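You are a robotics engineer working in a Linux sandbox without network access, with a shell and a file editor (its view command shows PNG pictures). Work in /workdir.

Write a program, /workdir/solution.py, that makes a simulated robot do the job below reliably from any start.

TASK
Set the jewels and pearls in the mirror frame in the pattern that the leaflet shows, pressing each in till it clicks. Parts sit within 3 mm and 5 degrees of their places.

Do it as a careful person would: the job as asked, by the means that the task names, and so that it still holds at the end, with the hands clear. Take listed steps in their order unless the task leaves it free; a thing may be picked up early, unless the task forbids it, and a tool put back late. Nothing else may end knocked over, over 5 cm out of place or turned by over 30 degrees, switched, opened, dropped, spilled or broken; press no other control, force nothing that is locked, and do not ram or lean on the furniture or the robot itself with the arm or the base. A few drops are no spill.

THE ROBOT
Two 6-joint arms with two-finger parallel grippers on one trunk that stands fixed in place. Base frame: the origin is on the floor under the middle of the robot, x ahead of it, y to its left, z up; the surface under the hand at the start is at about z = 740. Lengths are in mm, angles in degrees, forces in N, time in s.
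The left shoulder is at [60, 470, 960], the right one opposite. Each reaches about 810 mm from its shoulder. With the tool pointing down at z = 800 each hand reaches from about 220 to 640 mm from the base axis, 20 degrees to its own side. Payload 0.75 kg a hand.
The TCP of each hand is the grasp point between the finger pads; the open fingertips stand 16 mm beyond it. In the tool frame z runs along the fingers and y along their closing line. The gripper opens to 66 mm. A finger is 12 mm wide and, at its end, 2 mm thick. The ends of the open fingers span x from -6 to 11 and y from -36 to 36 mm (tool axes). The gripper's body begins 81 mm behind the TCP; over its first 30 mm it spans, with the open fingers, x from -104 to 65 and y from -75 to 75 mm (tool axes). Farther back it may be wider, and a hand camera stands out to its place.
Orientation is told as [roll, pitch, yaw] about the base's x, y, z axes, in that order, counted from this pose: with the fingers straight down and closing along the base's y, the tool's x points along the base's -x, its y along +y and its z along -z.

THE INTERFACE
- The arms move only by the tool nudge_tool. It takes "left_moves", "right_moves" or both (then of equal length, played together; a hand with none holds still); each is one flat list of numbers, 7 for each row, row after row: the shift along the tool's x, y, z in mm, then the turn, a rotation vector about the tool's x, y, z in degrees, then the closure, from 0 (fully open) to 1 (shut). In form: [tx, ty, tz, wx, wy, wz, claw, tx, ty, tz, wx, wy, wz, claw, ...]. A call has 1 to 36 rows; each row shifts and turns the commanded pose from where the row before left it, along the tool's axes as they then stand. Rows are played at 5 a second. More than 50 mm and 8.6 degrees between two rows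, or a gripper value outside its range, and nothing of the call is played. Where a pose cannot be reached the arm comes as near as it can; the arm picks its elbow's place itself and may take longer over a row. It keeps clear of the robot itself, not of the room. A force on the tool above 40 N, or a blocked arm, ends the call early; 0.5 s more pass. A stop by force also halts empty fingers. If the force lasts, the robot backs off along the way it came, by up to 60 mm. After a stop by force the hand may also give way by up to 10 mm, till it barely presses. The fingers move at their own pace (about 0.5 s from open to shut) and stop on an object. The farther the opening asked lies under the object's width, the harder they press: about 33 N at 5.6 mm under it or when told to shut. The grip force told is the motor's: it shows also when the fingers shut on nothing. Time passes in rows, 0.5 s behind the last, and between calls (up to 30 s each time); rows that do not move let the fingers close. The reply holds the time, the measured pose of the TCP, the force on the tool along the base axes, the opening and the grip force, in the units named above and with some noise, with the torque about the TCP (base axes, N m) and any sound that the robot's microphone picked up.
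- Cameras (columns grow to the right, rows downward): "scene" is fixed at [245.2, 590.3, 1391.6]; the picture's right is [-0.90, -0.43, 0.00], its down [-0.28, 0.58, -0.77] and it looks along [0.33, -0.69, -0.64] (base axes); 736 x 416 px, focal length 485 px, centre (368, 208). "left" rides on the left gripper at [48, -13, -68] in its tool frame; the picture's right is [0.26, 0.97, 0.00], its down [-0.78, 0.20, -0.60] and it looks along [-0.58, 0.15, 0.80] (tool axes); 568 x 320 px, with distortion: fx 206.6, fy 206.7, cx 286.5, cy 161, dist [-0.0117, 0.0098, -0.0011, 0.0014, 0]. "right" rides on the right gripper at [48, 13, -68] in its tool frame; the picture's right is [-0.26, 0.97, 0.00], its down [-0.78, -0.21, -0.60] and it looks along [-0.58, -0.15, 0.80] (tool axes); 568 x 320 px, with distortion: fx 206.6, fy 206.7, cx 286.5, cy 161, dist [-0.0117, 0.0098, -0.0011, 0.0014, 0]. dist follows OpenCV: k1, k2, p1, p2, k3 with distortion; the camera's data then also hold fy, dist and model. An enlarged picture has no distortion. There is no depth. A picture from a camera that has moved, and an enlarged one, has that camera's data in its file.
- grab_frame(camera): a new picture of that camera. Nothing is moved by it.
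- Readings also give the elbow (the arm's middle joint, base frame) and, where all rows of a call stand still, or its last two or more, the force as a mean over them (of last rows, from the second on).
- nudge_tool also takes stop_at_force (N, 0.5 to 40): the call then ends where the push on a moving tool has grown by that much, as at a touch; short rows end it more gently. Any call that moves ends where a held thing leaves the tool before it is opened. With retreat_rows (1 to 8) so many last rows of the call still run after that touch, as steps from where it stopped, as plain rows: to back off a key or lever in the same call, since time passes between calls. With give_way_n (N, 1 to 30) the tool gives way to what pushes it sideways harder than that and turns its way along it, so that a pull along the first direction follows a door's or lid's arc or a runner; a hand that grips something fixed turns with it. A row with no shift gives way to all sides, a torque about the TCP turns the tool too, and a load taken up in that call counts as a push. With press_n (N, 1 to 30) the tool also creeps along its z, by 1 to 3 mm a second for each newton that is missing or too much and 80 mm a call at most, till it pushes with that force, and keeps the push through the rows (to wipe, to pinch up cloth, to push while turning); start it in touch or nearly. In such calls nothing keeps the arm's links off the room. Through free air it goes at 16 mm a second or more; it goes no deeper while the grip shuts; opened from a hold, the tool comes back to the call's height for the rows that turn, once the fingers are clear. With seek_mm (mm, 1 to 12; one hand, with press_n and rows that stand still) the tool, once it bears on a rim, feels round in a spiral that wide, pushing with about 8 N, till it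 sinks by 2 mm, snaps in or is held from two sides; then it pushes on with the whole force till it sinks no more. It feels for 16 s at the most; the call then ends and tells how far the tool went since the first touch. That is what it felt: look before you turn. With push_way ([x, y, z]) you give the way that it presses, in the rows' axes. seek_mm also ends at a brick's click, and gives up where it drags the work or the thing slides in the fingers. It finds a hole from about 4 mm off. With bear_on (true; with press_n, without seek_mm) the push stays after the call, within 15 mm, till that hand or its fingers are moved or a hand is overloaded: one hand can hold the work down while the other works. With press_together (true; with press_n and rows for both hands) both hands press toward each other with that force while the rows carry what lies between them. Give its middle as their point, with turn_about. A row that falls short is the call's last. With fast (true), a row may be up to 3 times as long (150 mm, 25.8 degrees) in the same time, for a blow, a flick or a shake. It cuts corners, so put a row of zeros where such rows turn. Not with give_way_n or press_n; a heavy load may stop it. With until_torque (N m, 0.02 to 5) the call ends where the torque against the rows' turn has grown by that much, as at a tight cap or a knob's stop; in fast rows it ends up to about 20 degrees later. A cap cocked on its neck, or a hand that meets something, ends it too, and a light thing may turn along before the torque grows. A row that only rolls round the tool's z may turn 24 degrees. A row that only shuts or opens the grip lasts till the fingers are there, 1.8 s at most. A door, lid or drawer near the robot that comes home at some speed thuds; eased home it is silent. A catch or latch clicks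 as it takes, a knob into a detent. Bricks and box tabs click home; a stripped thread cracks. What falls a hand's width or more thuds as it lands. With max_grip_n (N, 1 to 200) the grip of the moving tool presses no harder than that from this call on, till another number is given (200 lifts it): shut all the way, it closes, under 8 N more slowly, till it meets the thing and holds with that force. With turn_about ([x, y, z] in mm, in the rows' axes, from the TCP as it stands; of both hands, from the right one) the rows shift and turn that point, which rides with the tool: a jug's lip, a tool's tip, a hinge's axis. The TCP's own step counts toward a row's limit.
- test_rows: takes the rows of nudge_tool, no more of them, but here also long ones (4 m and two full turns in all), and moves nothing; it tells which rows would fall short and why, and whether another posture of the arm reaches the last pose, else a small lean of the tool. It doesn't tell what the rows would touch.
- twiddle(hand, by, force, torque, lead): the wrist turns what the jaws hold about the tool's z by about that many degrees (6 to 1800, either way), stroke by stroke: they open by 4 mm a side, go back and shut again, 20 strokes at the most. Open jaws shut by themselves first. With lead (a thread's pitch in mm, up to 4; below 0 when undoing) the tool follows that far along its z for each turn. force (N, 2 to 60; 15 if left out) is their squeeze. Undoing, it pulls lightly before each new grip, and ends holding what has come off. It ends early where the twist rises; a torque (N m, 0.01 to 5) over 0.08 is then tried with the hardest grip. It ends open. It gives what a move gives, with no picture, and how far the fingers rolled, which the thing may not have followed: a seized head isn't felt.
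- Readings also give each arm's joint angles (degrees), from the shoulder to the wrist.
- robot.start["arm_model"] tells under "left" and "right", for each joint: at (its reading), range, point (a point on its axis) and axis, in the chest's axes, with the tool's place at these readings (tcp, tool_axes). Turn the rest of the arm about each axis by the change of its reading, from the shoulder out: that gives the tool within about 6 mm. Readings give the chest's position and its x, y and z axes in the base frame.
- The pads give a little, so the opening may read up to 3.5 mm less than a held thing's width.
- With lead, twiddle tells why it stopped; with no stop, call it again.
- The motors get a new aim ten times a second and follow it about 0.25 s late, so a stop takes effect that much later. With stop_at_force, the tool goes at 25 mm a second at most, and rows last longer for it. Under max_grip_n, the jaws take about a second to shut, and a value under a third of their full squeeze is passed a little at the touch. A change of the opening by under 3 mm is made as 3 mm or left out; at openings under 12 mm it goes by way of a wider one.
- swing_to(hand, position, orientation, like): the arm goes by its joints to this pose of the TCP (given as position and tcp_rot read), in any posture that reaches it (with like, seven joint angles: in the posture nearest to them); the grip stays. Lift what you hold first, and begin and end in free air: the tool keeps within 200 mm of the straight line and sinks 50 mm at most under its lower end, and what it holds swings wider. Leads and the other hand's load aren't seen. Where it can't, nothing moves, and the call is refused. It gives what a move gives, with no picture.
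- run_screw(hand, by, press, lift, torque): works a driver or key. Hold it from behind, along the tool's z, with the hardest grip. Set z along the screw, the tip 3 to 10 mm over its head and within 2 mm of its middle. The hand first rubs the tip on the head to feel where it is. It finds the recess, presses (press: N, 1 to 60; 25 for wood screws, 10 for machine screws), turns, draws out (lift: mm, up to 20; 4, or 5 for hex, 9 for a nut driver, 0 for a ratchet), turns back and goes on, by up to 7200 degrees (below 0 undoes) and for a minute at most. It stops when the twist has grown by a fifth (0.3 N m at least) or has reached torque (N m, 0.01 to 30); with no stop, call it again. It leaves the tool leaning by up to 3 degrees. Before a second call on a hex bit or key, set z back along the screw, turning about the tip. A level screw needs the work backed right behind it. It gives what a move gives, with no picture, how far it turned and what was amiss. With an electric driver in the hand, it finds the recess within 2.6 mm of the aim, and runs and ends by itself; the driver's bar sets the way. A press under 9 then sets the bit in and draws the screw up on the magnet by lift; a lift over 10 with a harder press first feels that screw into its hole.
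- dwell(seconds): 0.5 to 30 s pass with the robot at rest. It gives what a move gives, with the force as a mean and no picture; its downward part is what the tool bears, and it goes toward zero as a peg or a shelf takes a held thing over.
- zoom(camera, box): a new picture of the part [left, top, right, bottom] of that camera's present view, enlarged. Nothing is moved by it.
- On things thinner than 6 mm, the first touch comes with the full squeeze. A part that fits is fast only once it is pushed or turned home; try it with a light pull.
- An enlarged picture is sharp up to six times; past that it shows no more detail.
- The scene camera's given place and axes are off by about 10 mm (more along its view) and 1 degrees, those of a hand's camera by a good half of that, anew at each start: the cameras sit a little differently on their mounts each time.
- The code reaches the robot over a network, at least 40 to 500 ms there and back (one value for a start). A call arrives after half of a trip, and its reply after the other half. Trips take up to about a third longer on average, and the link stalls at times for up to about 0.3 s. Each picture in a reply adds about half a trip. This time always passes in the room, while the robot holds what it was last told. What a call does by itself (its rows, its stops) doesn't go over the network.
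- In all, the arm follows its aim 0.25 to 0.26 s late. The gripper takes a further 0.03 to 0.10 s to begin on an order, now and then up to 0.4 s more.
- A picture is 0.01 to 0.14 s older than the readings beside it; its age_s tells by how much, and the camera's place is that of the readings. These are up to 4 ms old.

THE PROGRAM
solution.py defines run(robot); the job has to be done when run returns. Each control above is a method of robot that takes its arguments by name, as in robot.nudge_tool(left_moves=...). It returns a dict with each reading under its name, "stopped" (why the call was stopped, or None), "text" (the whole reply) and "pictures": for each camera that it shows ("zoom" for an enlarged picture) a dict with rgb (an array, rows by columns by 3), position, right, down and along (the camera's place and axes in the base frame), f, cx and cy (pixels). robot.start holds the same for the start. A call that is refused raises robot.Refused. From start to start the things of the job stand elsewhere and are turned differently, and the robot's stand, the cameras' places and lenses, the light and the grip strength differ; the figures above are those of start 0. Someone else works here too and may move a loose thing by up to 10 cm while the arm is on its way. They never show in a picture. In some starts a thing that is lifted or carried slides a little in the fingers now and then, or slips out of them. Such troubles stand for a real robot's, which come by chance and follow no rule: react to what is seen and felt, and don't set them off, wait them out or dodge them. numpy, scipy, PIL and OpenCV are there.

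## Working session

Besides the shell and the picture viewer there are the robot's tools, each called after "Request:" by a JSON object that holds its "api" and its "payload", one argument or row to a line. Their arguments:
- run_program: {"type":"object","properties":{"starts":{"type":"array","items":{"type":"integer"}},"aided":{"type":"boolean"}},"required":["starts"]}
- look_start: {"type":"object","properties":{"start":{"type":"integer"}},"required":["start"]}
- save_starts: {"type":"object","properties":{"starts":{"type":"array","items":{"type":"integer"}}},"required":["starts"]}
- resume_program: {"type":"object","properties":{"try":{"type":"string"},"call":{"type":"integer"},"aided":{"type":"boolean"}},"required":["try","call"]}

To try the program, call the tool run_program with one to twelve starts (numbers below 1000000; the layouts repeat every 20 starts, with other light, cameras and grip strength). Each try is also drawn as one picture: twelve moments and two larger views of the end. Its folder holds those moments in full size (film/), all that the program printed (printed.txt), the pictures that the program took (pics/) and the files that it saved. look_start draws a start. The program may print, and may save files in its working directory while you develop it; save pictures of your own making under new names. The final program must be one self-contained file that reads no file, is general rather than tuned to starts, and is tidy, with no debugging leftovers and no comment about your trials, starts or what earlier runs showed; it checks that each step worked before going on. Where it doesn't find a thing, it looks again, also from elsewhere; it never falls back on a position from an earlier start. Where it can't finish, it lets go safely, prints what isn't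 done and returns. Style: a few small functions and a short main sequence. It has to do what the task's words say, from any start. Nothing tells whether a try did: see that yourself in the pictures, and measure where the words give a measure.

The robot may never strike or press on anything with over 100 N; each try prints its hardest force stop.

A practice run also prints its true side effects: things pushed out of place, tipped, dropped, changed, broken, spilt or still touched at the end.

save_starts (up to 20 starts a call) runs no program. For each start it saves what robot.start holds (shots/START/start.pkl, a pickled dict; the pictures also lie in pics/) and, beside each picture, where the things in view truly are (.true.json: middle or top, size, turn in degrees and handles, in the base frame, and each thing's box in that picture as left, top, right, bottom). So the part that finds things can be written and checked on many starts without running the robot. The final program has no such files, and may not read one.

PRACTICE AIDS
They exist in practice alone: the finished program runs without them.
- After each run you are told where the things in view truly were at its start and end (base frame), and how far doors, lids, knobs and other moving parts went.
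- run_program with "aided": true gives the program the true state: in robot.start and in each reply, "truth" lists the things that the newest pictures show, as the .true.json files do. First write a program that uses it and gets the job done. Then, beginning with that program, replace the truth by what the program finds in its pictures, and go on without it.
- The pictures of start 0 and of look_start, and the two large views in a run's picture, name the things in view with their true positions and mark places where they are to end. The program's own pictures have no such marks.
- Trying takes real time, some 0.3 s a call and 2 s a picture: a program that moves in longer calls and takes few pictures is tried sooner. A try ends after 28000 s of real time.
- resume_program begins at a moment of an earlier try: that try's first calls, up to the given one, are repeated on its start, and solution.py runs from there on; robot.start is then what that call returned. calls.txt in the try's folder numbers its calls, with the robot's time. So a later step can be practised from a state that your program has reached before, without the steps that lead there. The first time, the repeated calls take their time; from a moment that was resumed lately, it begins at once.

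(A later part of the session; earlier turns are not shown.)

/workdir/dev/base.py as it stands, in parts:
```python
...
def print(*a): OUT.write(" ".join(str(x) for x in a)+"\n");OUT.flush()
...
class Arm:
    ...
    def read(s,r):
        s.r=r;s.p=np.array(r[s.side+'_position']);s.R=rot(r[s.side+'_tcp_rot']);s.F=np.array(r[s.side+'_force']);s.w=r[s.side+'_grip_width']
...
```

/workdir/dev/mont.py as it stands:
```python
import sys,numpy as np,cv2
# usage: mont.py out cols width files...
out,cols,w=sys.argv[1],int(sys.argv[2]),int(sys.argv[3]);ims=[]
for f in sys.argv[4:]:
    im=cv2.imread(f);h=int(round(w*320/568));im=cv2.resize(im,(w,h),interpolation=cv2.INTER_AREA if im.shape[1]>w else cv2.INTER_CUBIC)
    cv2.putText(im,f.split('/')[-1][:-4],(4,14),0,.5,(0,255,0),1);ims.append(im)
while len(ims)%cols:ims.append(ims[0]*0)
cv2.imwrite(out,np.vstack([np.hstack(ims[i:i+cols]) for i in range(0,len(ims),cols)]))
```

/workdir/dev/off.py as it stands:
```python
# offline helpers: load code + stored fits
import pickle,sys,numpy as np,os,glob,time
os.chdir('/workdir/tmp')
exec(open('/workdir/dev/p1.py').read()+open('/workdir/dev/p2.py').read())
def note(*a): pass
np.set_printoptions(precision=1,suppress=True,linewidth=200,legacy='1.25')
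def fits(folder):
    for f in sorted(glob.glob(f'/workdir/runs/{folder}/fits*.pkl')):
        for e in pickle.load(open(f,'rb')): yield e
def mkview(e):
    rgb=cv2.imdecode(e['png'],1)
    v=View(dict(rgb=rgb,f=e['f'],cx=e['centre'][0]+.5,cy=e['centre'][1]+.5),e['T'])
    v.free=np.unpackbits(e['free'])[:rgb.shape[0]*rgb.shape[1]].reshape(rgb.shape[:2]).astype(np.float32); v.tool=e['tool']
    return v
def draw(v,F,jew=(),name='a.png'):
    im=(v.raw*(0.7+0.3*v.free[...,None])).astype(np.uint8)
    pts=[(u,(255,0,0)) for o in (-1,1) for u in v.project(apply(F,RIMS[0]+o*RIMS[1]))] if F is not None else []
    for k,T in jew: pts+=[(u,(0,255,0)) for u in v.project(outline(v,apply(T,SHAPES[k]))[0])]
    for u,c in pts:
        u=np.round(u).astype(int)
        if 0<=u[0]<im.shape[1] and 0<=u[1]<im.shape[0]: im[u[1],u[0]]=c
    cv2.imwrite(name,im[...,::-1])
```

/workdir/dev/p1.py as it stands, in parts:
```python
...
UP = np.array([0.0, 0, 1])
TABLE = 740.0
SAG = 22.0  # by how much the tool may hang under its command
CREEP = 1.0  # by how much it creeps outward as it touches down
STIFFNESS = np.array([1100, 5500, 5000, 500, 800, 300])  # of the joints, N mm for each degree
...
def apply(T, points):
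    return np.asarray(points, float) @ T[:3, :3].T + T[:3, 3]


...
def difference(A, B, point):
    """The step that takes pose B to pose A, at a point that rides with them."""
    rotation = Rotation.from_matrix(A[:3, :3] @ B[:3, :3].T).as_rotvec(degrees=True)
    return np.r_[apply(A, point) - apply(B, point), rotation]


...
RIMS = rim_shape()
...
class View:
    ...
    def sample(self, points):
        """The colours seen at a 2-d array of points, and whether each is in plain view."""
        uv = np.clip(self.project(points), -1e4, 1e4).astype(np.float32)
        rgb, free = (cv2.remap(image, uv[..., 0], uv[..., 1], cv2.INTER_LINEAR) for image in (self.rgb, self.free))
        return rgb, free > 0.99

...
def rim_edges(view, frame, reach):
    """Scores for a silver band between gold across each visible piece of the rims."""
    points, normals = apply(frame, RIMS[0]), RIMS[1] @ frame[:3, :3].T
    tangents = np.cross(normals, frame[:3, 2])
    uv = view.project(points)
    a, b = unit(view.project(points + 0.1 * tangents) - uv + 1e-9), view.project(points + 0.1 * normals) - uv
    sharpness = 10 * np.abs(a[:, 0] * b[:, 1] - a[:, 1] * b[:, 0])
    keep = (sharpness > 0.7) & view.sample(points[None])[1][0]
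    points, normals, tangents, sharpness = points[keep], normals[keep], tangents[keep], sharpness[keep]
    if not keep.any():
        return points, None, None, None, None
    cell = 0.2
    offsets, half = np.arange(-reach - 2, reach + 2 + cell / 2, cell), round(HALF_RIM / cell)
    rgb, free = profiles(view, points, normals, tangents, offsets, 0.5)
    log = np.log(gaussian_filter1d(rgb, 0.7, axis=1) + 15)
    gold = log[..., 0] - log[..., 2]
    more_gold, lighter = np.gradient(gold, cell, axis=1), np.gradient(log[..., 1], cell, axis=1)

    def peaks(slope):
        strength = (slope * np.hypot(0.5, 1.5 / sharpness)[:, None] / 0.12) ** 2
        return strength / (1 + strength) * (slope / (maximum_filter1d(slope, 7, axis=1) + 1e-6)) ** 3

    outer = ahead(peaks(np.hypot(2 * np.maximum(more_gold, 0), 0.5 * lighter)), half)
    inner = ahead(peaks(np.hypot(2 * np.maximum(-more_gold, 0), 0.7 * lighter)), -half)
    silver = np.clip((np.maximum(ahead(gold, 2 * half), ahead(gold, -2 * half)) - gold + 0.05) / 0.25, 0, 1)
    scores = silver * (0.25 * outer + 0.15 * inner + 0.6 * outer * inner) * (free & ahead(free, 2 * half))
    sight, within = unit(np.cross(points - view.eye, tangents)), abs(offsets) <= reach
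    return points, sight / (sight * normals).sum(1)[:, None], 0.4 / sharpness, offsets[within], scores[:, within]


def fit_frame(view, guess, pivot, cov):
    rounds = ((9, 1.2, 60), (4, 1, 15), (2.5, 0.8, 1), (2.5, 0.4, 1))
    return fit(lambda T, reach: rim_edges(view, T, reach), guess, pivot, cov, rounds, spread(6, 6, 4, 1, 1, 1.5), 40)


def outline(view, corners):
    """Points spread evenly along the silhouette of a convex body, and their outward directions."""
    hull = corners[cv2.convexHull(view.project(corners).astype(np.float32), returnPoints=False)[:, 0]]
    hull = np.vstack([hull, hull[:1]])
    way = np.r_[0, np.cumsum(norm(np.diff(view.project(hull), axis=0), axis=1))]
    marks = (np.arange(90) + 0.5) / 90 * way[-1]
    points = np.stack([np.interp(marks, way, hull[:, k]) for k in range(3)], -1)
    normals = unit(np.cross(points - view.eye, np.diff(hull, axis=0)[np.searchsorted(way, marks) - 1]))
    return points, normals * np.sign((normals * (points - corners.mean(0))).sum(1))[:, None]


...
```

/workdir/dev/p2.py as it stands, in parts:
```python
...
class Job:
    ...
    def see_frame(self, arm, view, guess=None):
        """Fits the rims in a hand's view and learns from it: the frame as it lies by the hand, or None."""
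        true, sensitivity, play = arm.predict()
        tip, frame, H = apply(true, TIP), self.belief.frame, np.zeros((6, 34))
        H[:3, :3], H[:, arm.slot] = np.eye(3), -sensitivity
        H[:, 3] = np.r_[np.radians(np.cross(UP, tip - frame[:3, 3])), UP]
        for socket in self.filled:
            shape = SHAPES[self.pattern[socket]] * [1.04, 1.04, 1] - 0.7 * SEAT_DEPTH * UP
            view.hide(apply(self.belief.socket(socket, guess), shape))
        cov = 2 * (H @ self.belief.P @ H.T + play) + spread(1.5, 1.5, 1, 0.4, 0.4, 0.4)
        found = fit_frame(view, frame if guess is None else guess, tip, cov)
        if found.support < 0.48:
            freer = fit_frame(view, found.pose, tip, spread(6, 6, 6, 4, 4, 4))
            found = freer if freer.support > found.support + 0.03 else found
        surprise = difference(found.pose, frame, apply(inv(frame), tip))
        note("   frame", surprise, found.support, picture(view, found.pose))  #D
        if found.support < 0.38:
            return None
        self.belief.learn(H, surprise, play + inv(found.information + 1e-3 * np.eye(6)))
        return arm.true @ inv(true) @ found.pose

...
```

View /workdir/tmp/a.png

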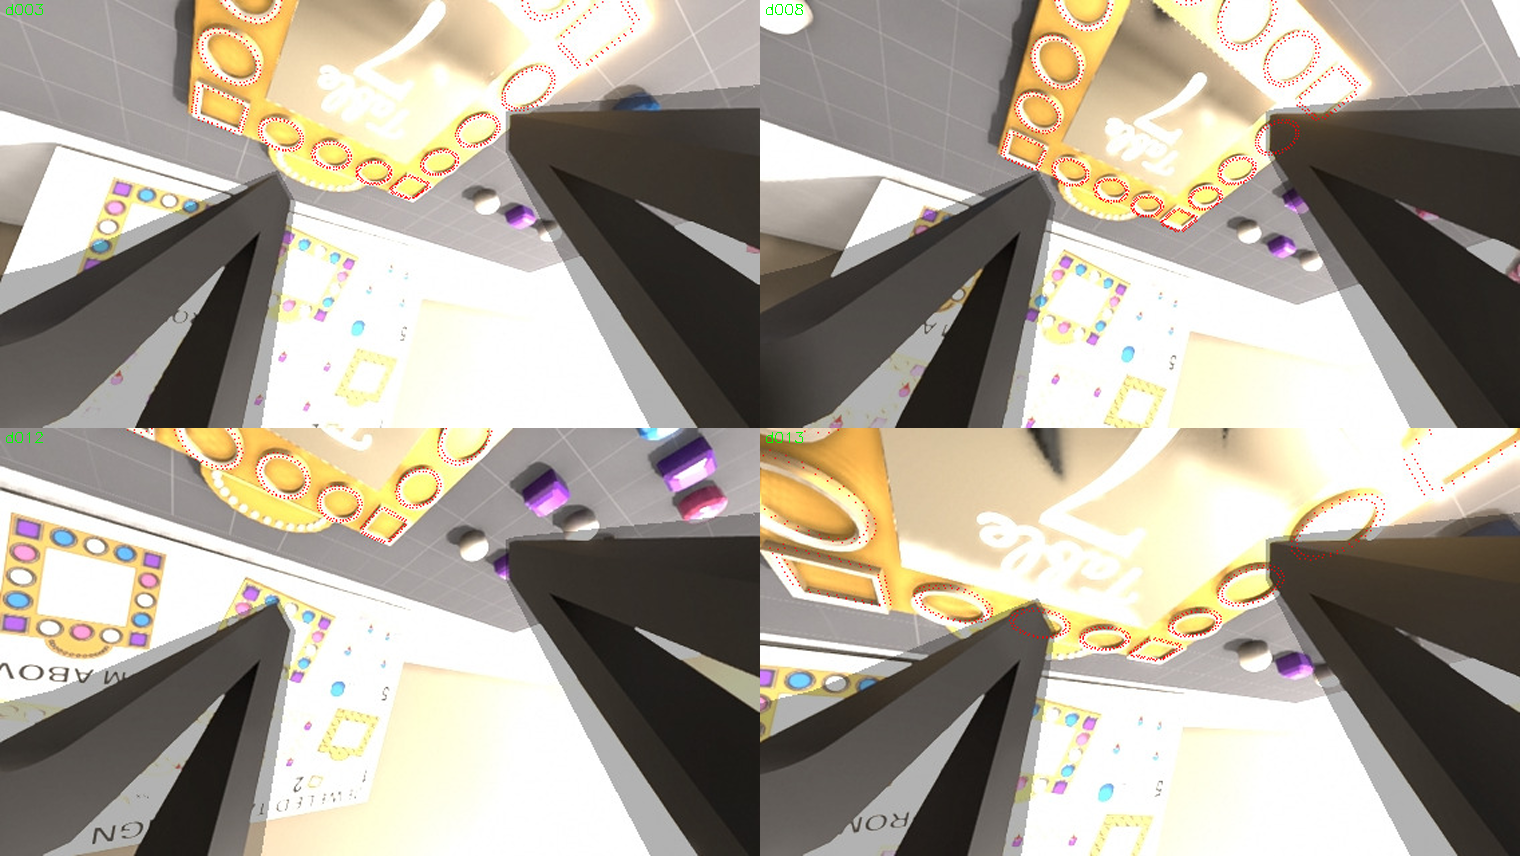

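```bash
cd /workdir && python3 - <<'E'
import glob,re,numpy as np
R=[]
for d in sorted(glob.glob('runs/01[5689]_start*')+glob.glob('runs/02*_start*')):
    S={'l':[],'r':[]}; side='l'
    for l in open(d+'/out.txt'):
        if l.startswith('.'): side=l.split()[1]
        if l.startswith('   frame'): S[side].append(float(l.split()[-2]))
    for s,v in S.items():
        if len(v)>3: R.append((np.percentile(v,25),np.median(v),min(v),sum(x<.38 for x in v),len(v),d[5:],s))
for r in sorted(R)[:14]: print('%.2f %.2f %.2f'%r[:3],*r[3:])
print(np.median([r[1] for r in R]))
E
cat > dev/m28.py <<'E'
exec(open('/workdir/dev/off.py').read())
src=open('/workdir/dev/p1.py').read()
old=fit_frame
for d in sys.argv[1:]:
    o=[]
    for e in fits(d):
        if e['name']!='frame': continue
        v=mkview(e); f=fit_frame(v,*e['args'])
        o.append('%d:%.2f>%.2f(%.1f)'%(e['n'],e['out'][0],f.support,norm(difference(f.pose,e['out'][1],apply(inv(f.pose),e['args'][1]))[:3])))
        if len(o)>=26: break
    print(d,' '.join(o))
E
python3 - <<'E'
s=open('/workdir/dev/p1.py').read()
a='''    keep = (sharpness > 0.7) & view.sample(points[None])[1][0]
'''
b='''    rgb, free = view.sample(points[:, None] + np.array([[0], [-2.5], [2.5]]) * normals[:, None])
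    keep = (sharpness > 0.7) & free[:, 0] & (rgb[:, 1:].min(-1).max(-1) < GLARE)
'''
assert a in s
s=s.replace(a,b).replace('''TABLE = 740.0
''','''TABLE = 740.0
GLARE = 225  # a camera's level above which gold looks white
''')
open('/workdir/dev/p1.py','w').write(s)
E
python3 dev/m28.py 021_start140 021_start141
```

```text
0.21 0.34 0.14 10 11 021_start140 r
0.36 0.42 0.33 19 59 018_start126 r
0.38 0.38 0.18 3 11 015_start101 l
0.42 0.49 0.24 1 33 016_start121 l
0.45 0.46 0.42 0 15 019_start136 r
0.45 0.49 0.26 2 23 021_start142 r
0.45 0.47 0.39 0 26 021_start150 r
0.46 0.48 0.39 0 22 016_start122 r
0.46 0.49 0.38 0 26 021_start147 r
0.46 0.49 0.41 0 25 015_start107 r
0.46 0.51 0.21 1 24 021_start151 r
0.46 0.51 0.41 0 24 015_start110 r
0.46 0.48 0.41 0 22 019_start135 r
0.46 0.52 0.21 1 26 015_start102 r
0.53
021_start140 1:0.48>0.47(0.4) 1:0.48>0.48(0.4) 2:0.45>0.43(0.2) 2:0.49>0.47(0.1) 3:0.25>0.41(6.6) 3:0.32>0.41(0.7) 4:0.32>0.39(7.8) 4:0.35>0.43(0.4) 5:0.36>0.43(1.4) 5:0.38>0.44(0.4) 6:0.14>0.12(10.2) 6:0.16>0.15(1.5) 7:0.18>0.18(7.9) 7:0.21>0.20(5.2) 8:0.30>0.39(6.9) 8:0.34>0.42(3.8) 9:0.17>0.44(22.8) 9:0.18>0.15(4.4) 10:0.34>0.35(6.6) 10:0.36>0.43(0.4) 11:0.18>0.15(16.2) 11:0.21>0.17(1.6) 12:0.39>0.40(5.3) 12:0.41>0.43(1.5) 13:0.33>0.40(2.9) 13:0.36>0.46(3.3)
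021_start141 1:0.18>0.42(40.1) 1:0.20>0.20(0.6) 2:0.40>0.40(0.2) 2:0.46>0.46(0.6) 3:0.49>0.48(0.1) 4:0.43>0.47(1.1) 4:0.46>0.50(1.4) 5:0.47>0.51(1.0) 5:0.48>0.51(0.8) 6:0.51>0.51(0.2) 7:0.47>0.47(0.1) 7:0.49>0.49(0.0) 8:0.51>0.49(0.1) 9:0.51>0.51(0.3) 10:0.45>0.51(0.7) 10:0.46>0.51(0.9) 11:0.48>0.52(0.6) 21:0.48>0.48(0.1) 21:0.49>0.49(0.1) 23:0.51>0.54(0.2) 31:0.56>0.56(0.0) 33:0.59>0.59(0.1) 40:0.53>0.51(0.0) 42:0.61>0.60(0.0) 50:0.48>0.50(0.0) 52:0.52>0.52(0.0)
```

```bash
cd /workdir && sed -i 's/(rgb\[:, 1:\].min(-1).max(-1) < GLARE)/(rgb.min((1, 2)) < GLARE)/' dev/p1.py && sed -i 's/^GLARE = 225/GLARE = 200/' dev/p1.py && python3 dev/m28.py 021_start140 021_start141 018_start126; grep '^   frame' runs/018_start126/out.txt | awk '$(NF-1)<0.38{printf "%s:%s ",$NF,$(NF-1)}'
```

```text
021_start140 1:0.48>0.48(0.0) 1:0.48>0.48(0.0) 2:0.45>0.45(0.0) 2:0.49>0.49(0.0) 3:0.25>0.32(1.3) 3:0.32>0.38(1.3) 4:0.32>0.36(4.7) 4:0.35>0.41(0.5) 5:0.36>0.38(0.5) 5:0.38>0.40(0.2) 6:0.14>0.33(19.1) 6:0.16>0.17(1.1) 7:0.18>0.40(31.8) 7:0.21>0.23(1.2) 8:0.30>0.39(7.7) 8:0.34>0.41(1.5) 9:0.17>0.19(0.4) 9:0.18>0.21(0.3) 10:0.34>0.38(1.5) 10:0.36>0.40(0.6) 11:0.18>0.21(17.6) 11:0.21>0.24(1.1) 12:0.39>0.39(1.7) 12:0.41>0.41(0.3) 13:0.33>0.35(0.2) 13:0.36>0.39(0.5)
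021_start141 1:0.18>0.18(0.0) 1:0.20>0.20(0.8) 2:0.40>0.40(0.4) 2:0.46>0.46(0.0) 3:0.49>0.49(0.0) 4:0.43>0.44(0.4) 4:0.46>0.47(0.1) 5:0.47>0.47(0.3) 5:0.48>0.48(0.1) 6:0.51>0.51(0.0) 7:0.47>0.47(0.0) 7:0.49>0.49(0.0) 8:0.51>0.51(0.0) 9:0.51>0.51(0.1) 10:0.45>0.47(0.5) 10:0.46>0.48(0.3) 11:0.48>0.49(0.1) 21:0.48>0.48(0.0) 21:0.49>0.49(0.0) 23:0.51>0.51(0.0) 31:0.56>0.56(0.0) 33:0.59>0.59(0.0) 40:0.53>0.53(0.0) 42:0.61>0.61(0.0) 50:0.48>0.48(0.0) 52:0.52>0.52(0.0)
018_start126 1:0.42>0.42(0.0) 1:0.51>0.51(0.0) 2:0.55>0.55(0.0) 3:0.46>0.47(0.2) 3:0.47>0.48(0.9) 4:0.46>0.48(0.0) 4:0.46>0.48(0.1) 5:0.56>0.56(0.0) 6:0.49>0.49(0.0) 7:0.54>0.54(0.0) 17:0.49>0.49(0.0) 19:0.57>0.57(0.0) 26:0.54>0.54(0.0) 28:0.55>0.55(0.0) 30:0.54>0.54(0.0) 37:0.58>0.58(0.0) 39:0.61>0.61(0.0) 47:0.58>0.58(0.0) 49:0.60>0.60(0.0) 51:0.60>0.60(0.0) 58:0.53>0.54(0.0) 60:0.52>0.52(0.0) 67:0.58>0.58(0.0) 69:0.61>0.61(0.0) 76:0.54>0.54(0.0) 78:0.58>0.58(0.0)
d133:0.37 d138:0.34 d139:0.37 d143:0.36 d144:0.37 d149:0.34 d153:0.34 d154:0.37 d158:0.35 d159:0.35 d172:0.35 d173:0.36 d177:0.35 d178:0.35 d182:0.33 d183:0.36 d187:0.36 d188:0.35 d192:0.34 
```

```bash
cd /workdir && python3 dev/mont.py tmp/a.png 2 700 runs/018_start126/d138.jpg runs/018_start126/d153.jpg runs/018_start126/d177.jpg runs/018_start126/d182.jpg
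```

```text
(no output)
```

View /workdir/tmp/a.png

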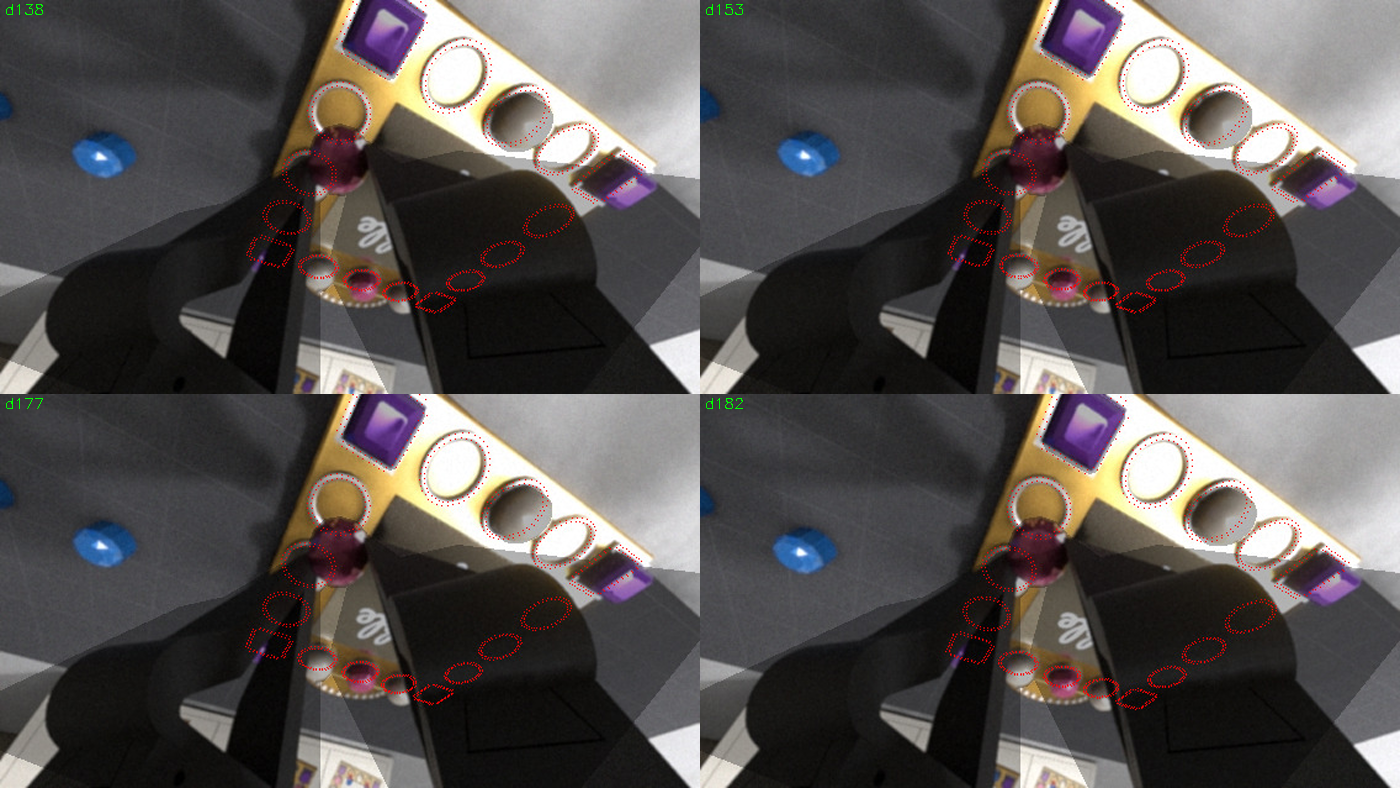

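```bash
cd /workdir && python3 - <<'E'
s=open('/workdir/dev/p1.py').read()
a=s[s.index('    rgb, free = view.sample(points[:, None] + np.array([[0]'):s.index('    points, normals, tangents, sharpness = points[keep]')]
b='''    rgb, free = view.sample(points[:, None] + np.array([[0], [-5.5], [-4], [-2.5], [2.5], [4]]) * normals[:, None])
    keep = (sharpness > 0.7) & free[:, 0] & (np.median(rgb[:, 1:].min(-1), axis=1) < GLARE)
'''
s=s.replace(a,b).replace("GLARE = 200","GLARE = 190")
open('/workdir/dev/p1.py','w').write(s)
E
sed -i 's/        if e\[.name.\]!=.frame.: continue/        if e["name"]!="frame" or e["n"]<int(os.environ.get("N0",0)): continue/' dev/m28.py
python3 dev/m28.py 021_start140 021_start141; N0=130 python3 dev/m28.py 018_start126
cat runs/01[5689]_start*/out.txt runs/02*_start*/out.txt | grep '^   frame' | awk '{print int($(NF-1)*50)/50}' | sort -n | uniq -c | awk '{printf "%s:%s ",$2,$1}'; grep '^   frame' runs/01[5689]_start*/out.txt runs/02*_start*/out.txt | awk '$(NF-1)<0.40 && $(NF-1)>0.22' | grep -v 'start126\|start140' | cut -c6-120
```

```text
021_start140 1:0.48>0.48(0.1) 1:0.48>0.48(0.0) 2:0.45>0.45(0.0) 2:0.49>0.49(0.1) 3:0.25>0.39(6.8) 3:0.32>0.40(3.0) 4:0.32>0.39(2.2) 4:0.35>0.42(0.7) 5:0.36>0.40(1.5) 5:0.38>0.42(1.7) 6:0.14>0.22(14.5) 6:0.16>0.17(4.1) 7:0.18>0.20(3.1) 7:0.21>0.22(2.9) 8:0.30>0.36(8.8) 8:0.34>0.44(3.5) 9:0.17>0.40(21.7) 9:0.18>0.21(0.8) 10:0.34>0.40(2.4) 10:0.36>0.42(2.1) 11:0.18>0.21(7.2) 11:0.21>0.29(2.4) 12:0.39>0.40(1.0) 12:0.41>0.42(0.5) 13:0.33>0.38(2.6) 13:0.36>0.42(2.9)
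021_start141 1:0.18>0.30(39.5) 1:0.20>0.20(0.5) 2:0.40>0.40(0.4) 2:0.46>0.46(0.0) 3:0.49>0.49(0.0) 4:0.43>0.45(2.9) 4:0.46>0.49(0.5) 5:0.47>0.51(0.4) 5:0.48>0.52(0.7) 6:0.51>0.51(0.0) 7:0.47>0.47(0.1) 7:0.49>0.49(1.0) 8:0.51>0.51(0.2) 9:0.51>0.51(0.3) 10:0.45>0.50(1.2) 10:0.46>0.50(1.4) 11:0.48>0.53(0.4) 21:0.48>0.48(0.0) 21:0.49>0.49(0.0) 23:0.51>0.51(0.0) 31:0.56>0.56(0.0) 33:0.59>0.59(0.0) 40:0.53>0.53(0.0) 42:0.61>0.61(0.0) 50:0.48>0.48(0.0) 52:0.52>0.52(0.0)
018_start126 133:0.37>0.40(1.0) 133:0.37>0.40(1.1) 134:0.38>0.40(1.0) 134:0.38>0.39(1.6) 135:0.44>0.46(0.1) 135:0.44>0.46(0.6) 136:0.42>0.45(0.1) 136:0.42>0.47(3.4) 138:0.34>0.37(1.2) 138:0.34>0.41(3.4) 139:0.37>0.39(0.3) 139:0.38>0.41(3.3) 140:0.40>0.43(0.2) 140:0.40>0.44(3.9) 141:0.42>0.44(0.1) 141:0.42>0.46(3.4) 143:0.36>0.38(0.3) 143:0.37>0.40(4.3) 144:0.37>0.37(0.3) 144:0.37>0.40(1.9) 145:0.43>0.46(0.2) 145:0.43>0.46(0.4) 146:0.43>0.46(0.1) 146:0.43>0.46(3.4) 148:0.38>0.39(0.5) 148:0.38>0.42(3.3)
0.14:1 0.16:2 0.18:6 0.2:6 0.22:5 0.24:7 0.26:5 0.28:6 0.3:2 0.32:4 0.34:13 0.36:13 0.38:17 0.4:24 0.42:58 0.44:69 0.46:215 0.48:357 0.5:459 0.52:443 0.54:390 0.56:572 0.58:150 0.6:150 0.62:59 0.64:2 015_start101/out.txt:   frame [-3.  -8.5  3.7  0.6 -0.6  1.7] 0.38 d003
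015_start101/out.txt:   frame [-0.5 -1.1  0.6  0.2  0.1 -0. ] 0.37 d005
015_start101/out.txt:   frame [ 0.2 -0.9  0.6  0.7 -0.6 -0.5] 0.38 d007
015_start101/out.txt:   frame [-1.8 -0.8  1.4  0.8 -0.7 -0.8] 0.38 d009
015_start101/out.txt:   frame [-2.8  0.6  1.6 -0.1  0.1 -0.3] 0.37 d011
015_start103/out.txt:   frame [-11.3   6.   -7.    3.7  -1.1   0.1] 0.28 d001
015_start104/out.txt:   frame [ 3.4 -5.3 -3.   2.4 -0.8 -0.4] 0.28 d001
015_start105/out.txt:   frame [ 21.3 -20.7  -2.4  -0.9  -0.3  -0. ] 0.23 d001
015_start107/out.txt:   frame [ -6.4  -3.2 -12.4  -0.5  -2.1   2.2] 0.26 d001
015_start108/out.txt:   frame [ -3.6  17.2 -22.    4.5  -2.3   0.7] 0.25 d001
015_start108/out.txt:   frame [25.8  3.9 -2.7 -0.9 -3.2 -0.6] 0.27 d004
015_start109/out.txt:   frame [-35.1  13.6   0.9   1.7   0.8  -3. ] 0.32 d001
015_start109/out.txt:   frame [-4.7 -5.2 -8.5 -0.3  2.2  2.8] 0.33 d004
015_start109/out.txt:   frame [-20.3   7.4  -2.2   0.4   0.7   4.6] 0.25 d011
016_start101/out.txt:   frame [-2.3  1.  -0.3 -0.1 -0.  -0.6] 0.39 d132
016_start120/out.txt:   frame [49.9 28.4 -3.5  2.5  2.1  0.3] 0.31 d001
016_start121/out.txt:   frame [ -4.5  33.2 -14.4  -4.2  -2.9   0.1] 0.24 d001
016_start121/out.txt:   frame [  6.  -10.9   7.1  -0.   -0.2  -0.1] 0.39 d006
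016_start122/out.txt:   frame [-1.8  0.2 -0.8 -0.1  0.1 -0.3] 0.39 d140
018_start123/out.txt:   frame [33.4  5.1 -5.7 -1.1  1.2  2.7] 0.25 d001
018_start124/out.txt:   frame [-2.   0.7 -1.1  0.3 -0.1 -0.2] 0.39 d126
018_start127/out.txt:   frame [-26.9   6.9   4.8  -1.9   0.5   1.6] 0.26 d001
018_start128/out.txt:   frame [27.1  0.8  2.3 -1.9  1.8  2.1] 0.27 d001
018_start129/out.txt:   frame [20.8  5.2 -5.6  2.2  0.2 -2.8] 0.30 d001
019_start131/out.txt:   frame [ -2.8  -7.9 -29.   -4.3  -3.   -4.5] 0.29 d003
019_start131/out.txt:   frame [-1.   0.5 -0.4 -0.3  0.1  0.1] 0.39 d138
019_start135/out.txt:   frame [ 2.  21.3 -0.5 -0.1 -0.1 -7.5] 0.28 d165
019_start135/out.txt:   frame [-0.6 15.8  2.4  1.7  0.4 -9.1] 0.29 d166
020_start136/out.txt:   frame [-5.6  8.4 -0.1  0.1  0.  -1. ] 0.23 d235
020_start138/out.txt:   frame [-1.2 19.6  0.4  0.2  0.1 -5.5] 0.24 d212
020_start139/out.txt:   frame [29.9 15.4 11.1  3.3 -2.8  2.7] 0.25 d003
021_start142/out.txt:   frame [-26.   16.3  -4.5   0.5  -1.4  -0.9] 0.26 d003
021_start142/out.txt:   frame [-1.7  1.6 -0.1 -0.1 -0.1 -0.2] 0.37 d140
021_start145/out.txt:   frame [ 38.6 -25.1   7.4  -0.8  -0.5  -0.9] 0.28 d001
021_start146/out.txt:   frame [-1.   0.4 -0.6 -0.1  0.2  0. ] 0.39 d120
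021_start147/out.txt:   frame [-2.5  6.1  7.3 -2.6  0.2  1.1] 0.24 d001
021_start147/out.txt:   frame [-0.7  0.1 -0.9 -0.1  0.1  0. ] 0.38 d135
021_start148/out.txt:   frame [-0.2  1.  -0.5  0.  -0.3  0.1] 0.39 d127
021_start150/out.txt:   frame [-1.6 -0.2 -0.3 -0.1  0.1 -0.1] 0.39 d131
021_start151/out.txt:   frame [ 29.7 -22.2  -0.2  -3.   -1.5   1.6] 0.23 d001
```

```bash
cd /workdir && python3 - <<'E'
s=open('/workdir/dev/p1.py').read()
a=s[s.index('    rgb, free = view.sample(points[:, None] + np.array([[0]'):s.index('    points, normals, tangents, sharpness = points[keep]')]
s=s.replace(a,'''    keep = (sharpness > 0.7) & view.sample(points[None])[1][0]
''').replace("GLARE = 190  # a camera's level above which gold looks white\n","")
s=s.replace('''def outline(view, corners):''','''def glare(view, frame):
    """The share of the visible rims that lie where the light turns the gold white."""
    rgb, free = view.sample(apply(frame, RIMS[0][:, None] + np.array([[-4], [-2.5], [2.5]]) * RIMS[1][:, None]))
    return (np.median(rgb.min(-1), axis=1)[free[:, 1]] > 190).sum() / (free[:, 1].sum() + 1)


def outline(view, corners):''')
open('/workdir/dev/p1.py','w').write(s)
s=open('/workdir/dev/p2.py').read()
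a='''        if found.support < 0.38:
'''
assert a in s
s=s.replace(a,'''        if found.support < np.interp(glare(view, found.pose), (0, 0.25), (0.36, 0.3)):
''').replace('''surprise, found.support, picture''','''surprise, "glare", float(glare(view, found.pose)), found.support, picture''')
open('/workdir/dev/p2.py','w').write(s)
E
cat > dev/m29.py <<'E'
exec(open('/workdir/dev/off.py').read())
for d in sorted(sum((glob.glob('/workdir/runs/%s*'%a) for a in sys.argv[1:]),[])):
    o={}
    for e in fits(d.split('/')[-1]):
        if e['name']=='frame' and (e['n'] not in o or e['out'][0]>o[e['n']]['out'][0]): o[e['n']]=e
    r=[]
    for n,e in o.items():
        if 0.25<e['out'][0]<0.38:
            g=glare(mkview(e),e['out'][1]); r.append('%d:%.2f/g%.2f%s'%(n,e['out'][0],g,'+' if e['out'][0]>=np.interp(g,(0,.25),(.36,.3)) else '-'))
    if r: print(d[-12:],*r)
E
python3 dev/m29.py 015 016 018 019 021
```

```text
015_start101 5:0.37/g0.00+ 9:0.38/g0.00+ 11:0.37/g0.00+
015_start103 1:0.28/g0.00-
015_start104 1:0.28/g0.01-
015_start107 1:0.26/g0.00-
015_start108 4:0.27/g0.01-
015_start109 1:0.32/g0.01- 4:0.33/g0.05-
016_start120 1:0.31/g0.00-
018_start123 1:0.27/g0.01-
018_start126 133:0.37/g0.45+ 134:0.38/g0.41+ 138:0.34/g0.50+ 139:0.38/g0.45+ 143:0.37/g0.44+ 144:0.37/g0.48+ 149:0.35/g0.52+ 153:0.34/g0.54+ 154:0.37/g0.45+ 158:0.36/g0.50+ 159:0.35/g0.50+ 172:0.36/g0.56+ 173:0.37/g0.51+ 177:0.36/g0.49+ 178:0.35/g0.52+ 182:0.33/g0.53+ 183:0.36/g0.48+ 187:0.36/g0.44+ 188:0.36/g0.49+ 192:0.34/g0.53+
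018_start127 1:0.26/g0.02-
018_start128 1:0.27/g0.01-
018_start129 1:0.32/g0.01-
019_start131 3:0.29/g0.00-
019_start135 165:0.28/g0.05- 166:0.29/g0.09-
021_start140 3:0.32/g0.49+ 4:0.35/g0.43+ 5:0.38/g0.38+ 8:0.34/g0.49+ 10:0.36/g0.49+ 13:0.36/g0.35+
021_start142 3:0.26/g0.09-
021_start145 1:0.28/g0.01-
021_start147 1:0.26/g0.01- 135:0.38/g0.40+
021_start151 1:0.25/g0.01-
```

```bash
cd /workdir && cat dev/build.sh && wc -l dev/p1.py dev/p2.py dev/dbg.py
```

```text
#!/bin/bash
cd /workdir
if [ "$1" = final ]; then cat dev/p1.py dev/p2.py | grep -v '#D$' > solution.py; else cat dev/p1.py dev/p2.py dev/dbg.py > solution.py; fi
python3 -m pyflakes solution.py 2>/dev/null; python3 -m py_compile solution.py; wc -l solution.py
  502 dev/p1.py
  847 dev/p2.py
   52 dev/dbg.py
 1401 total
```

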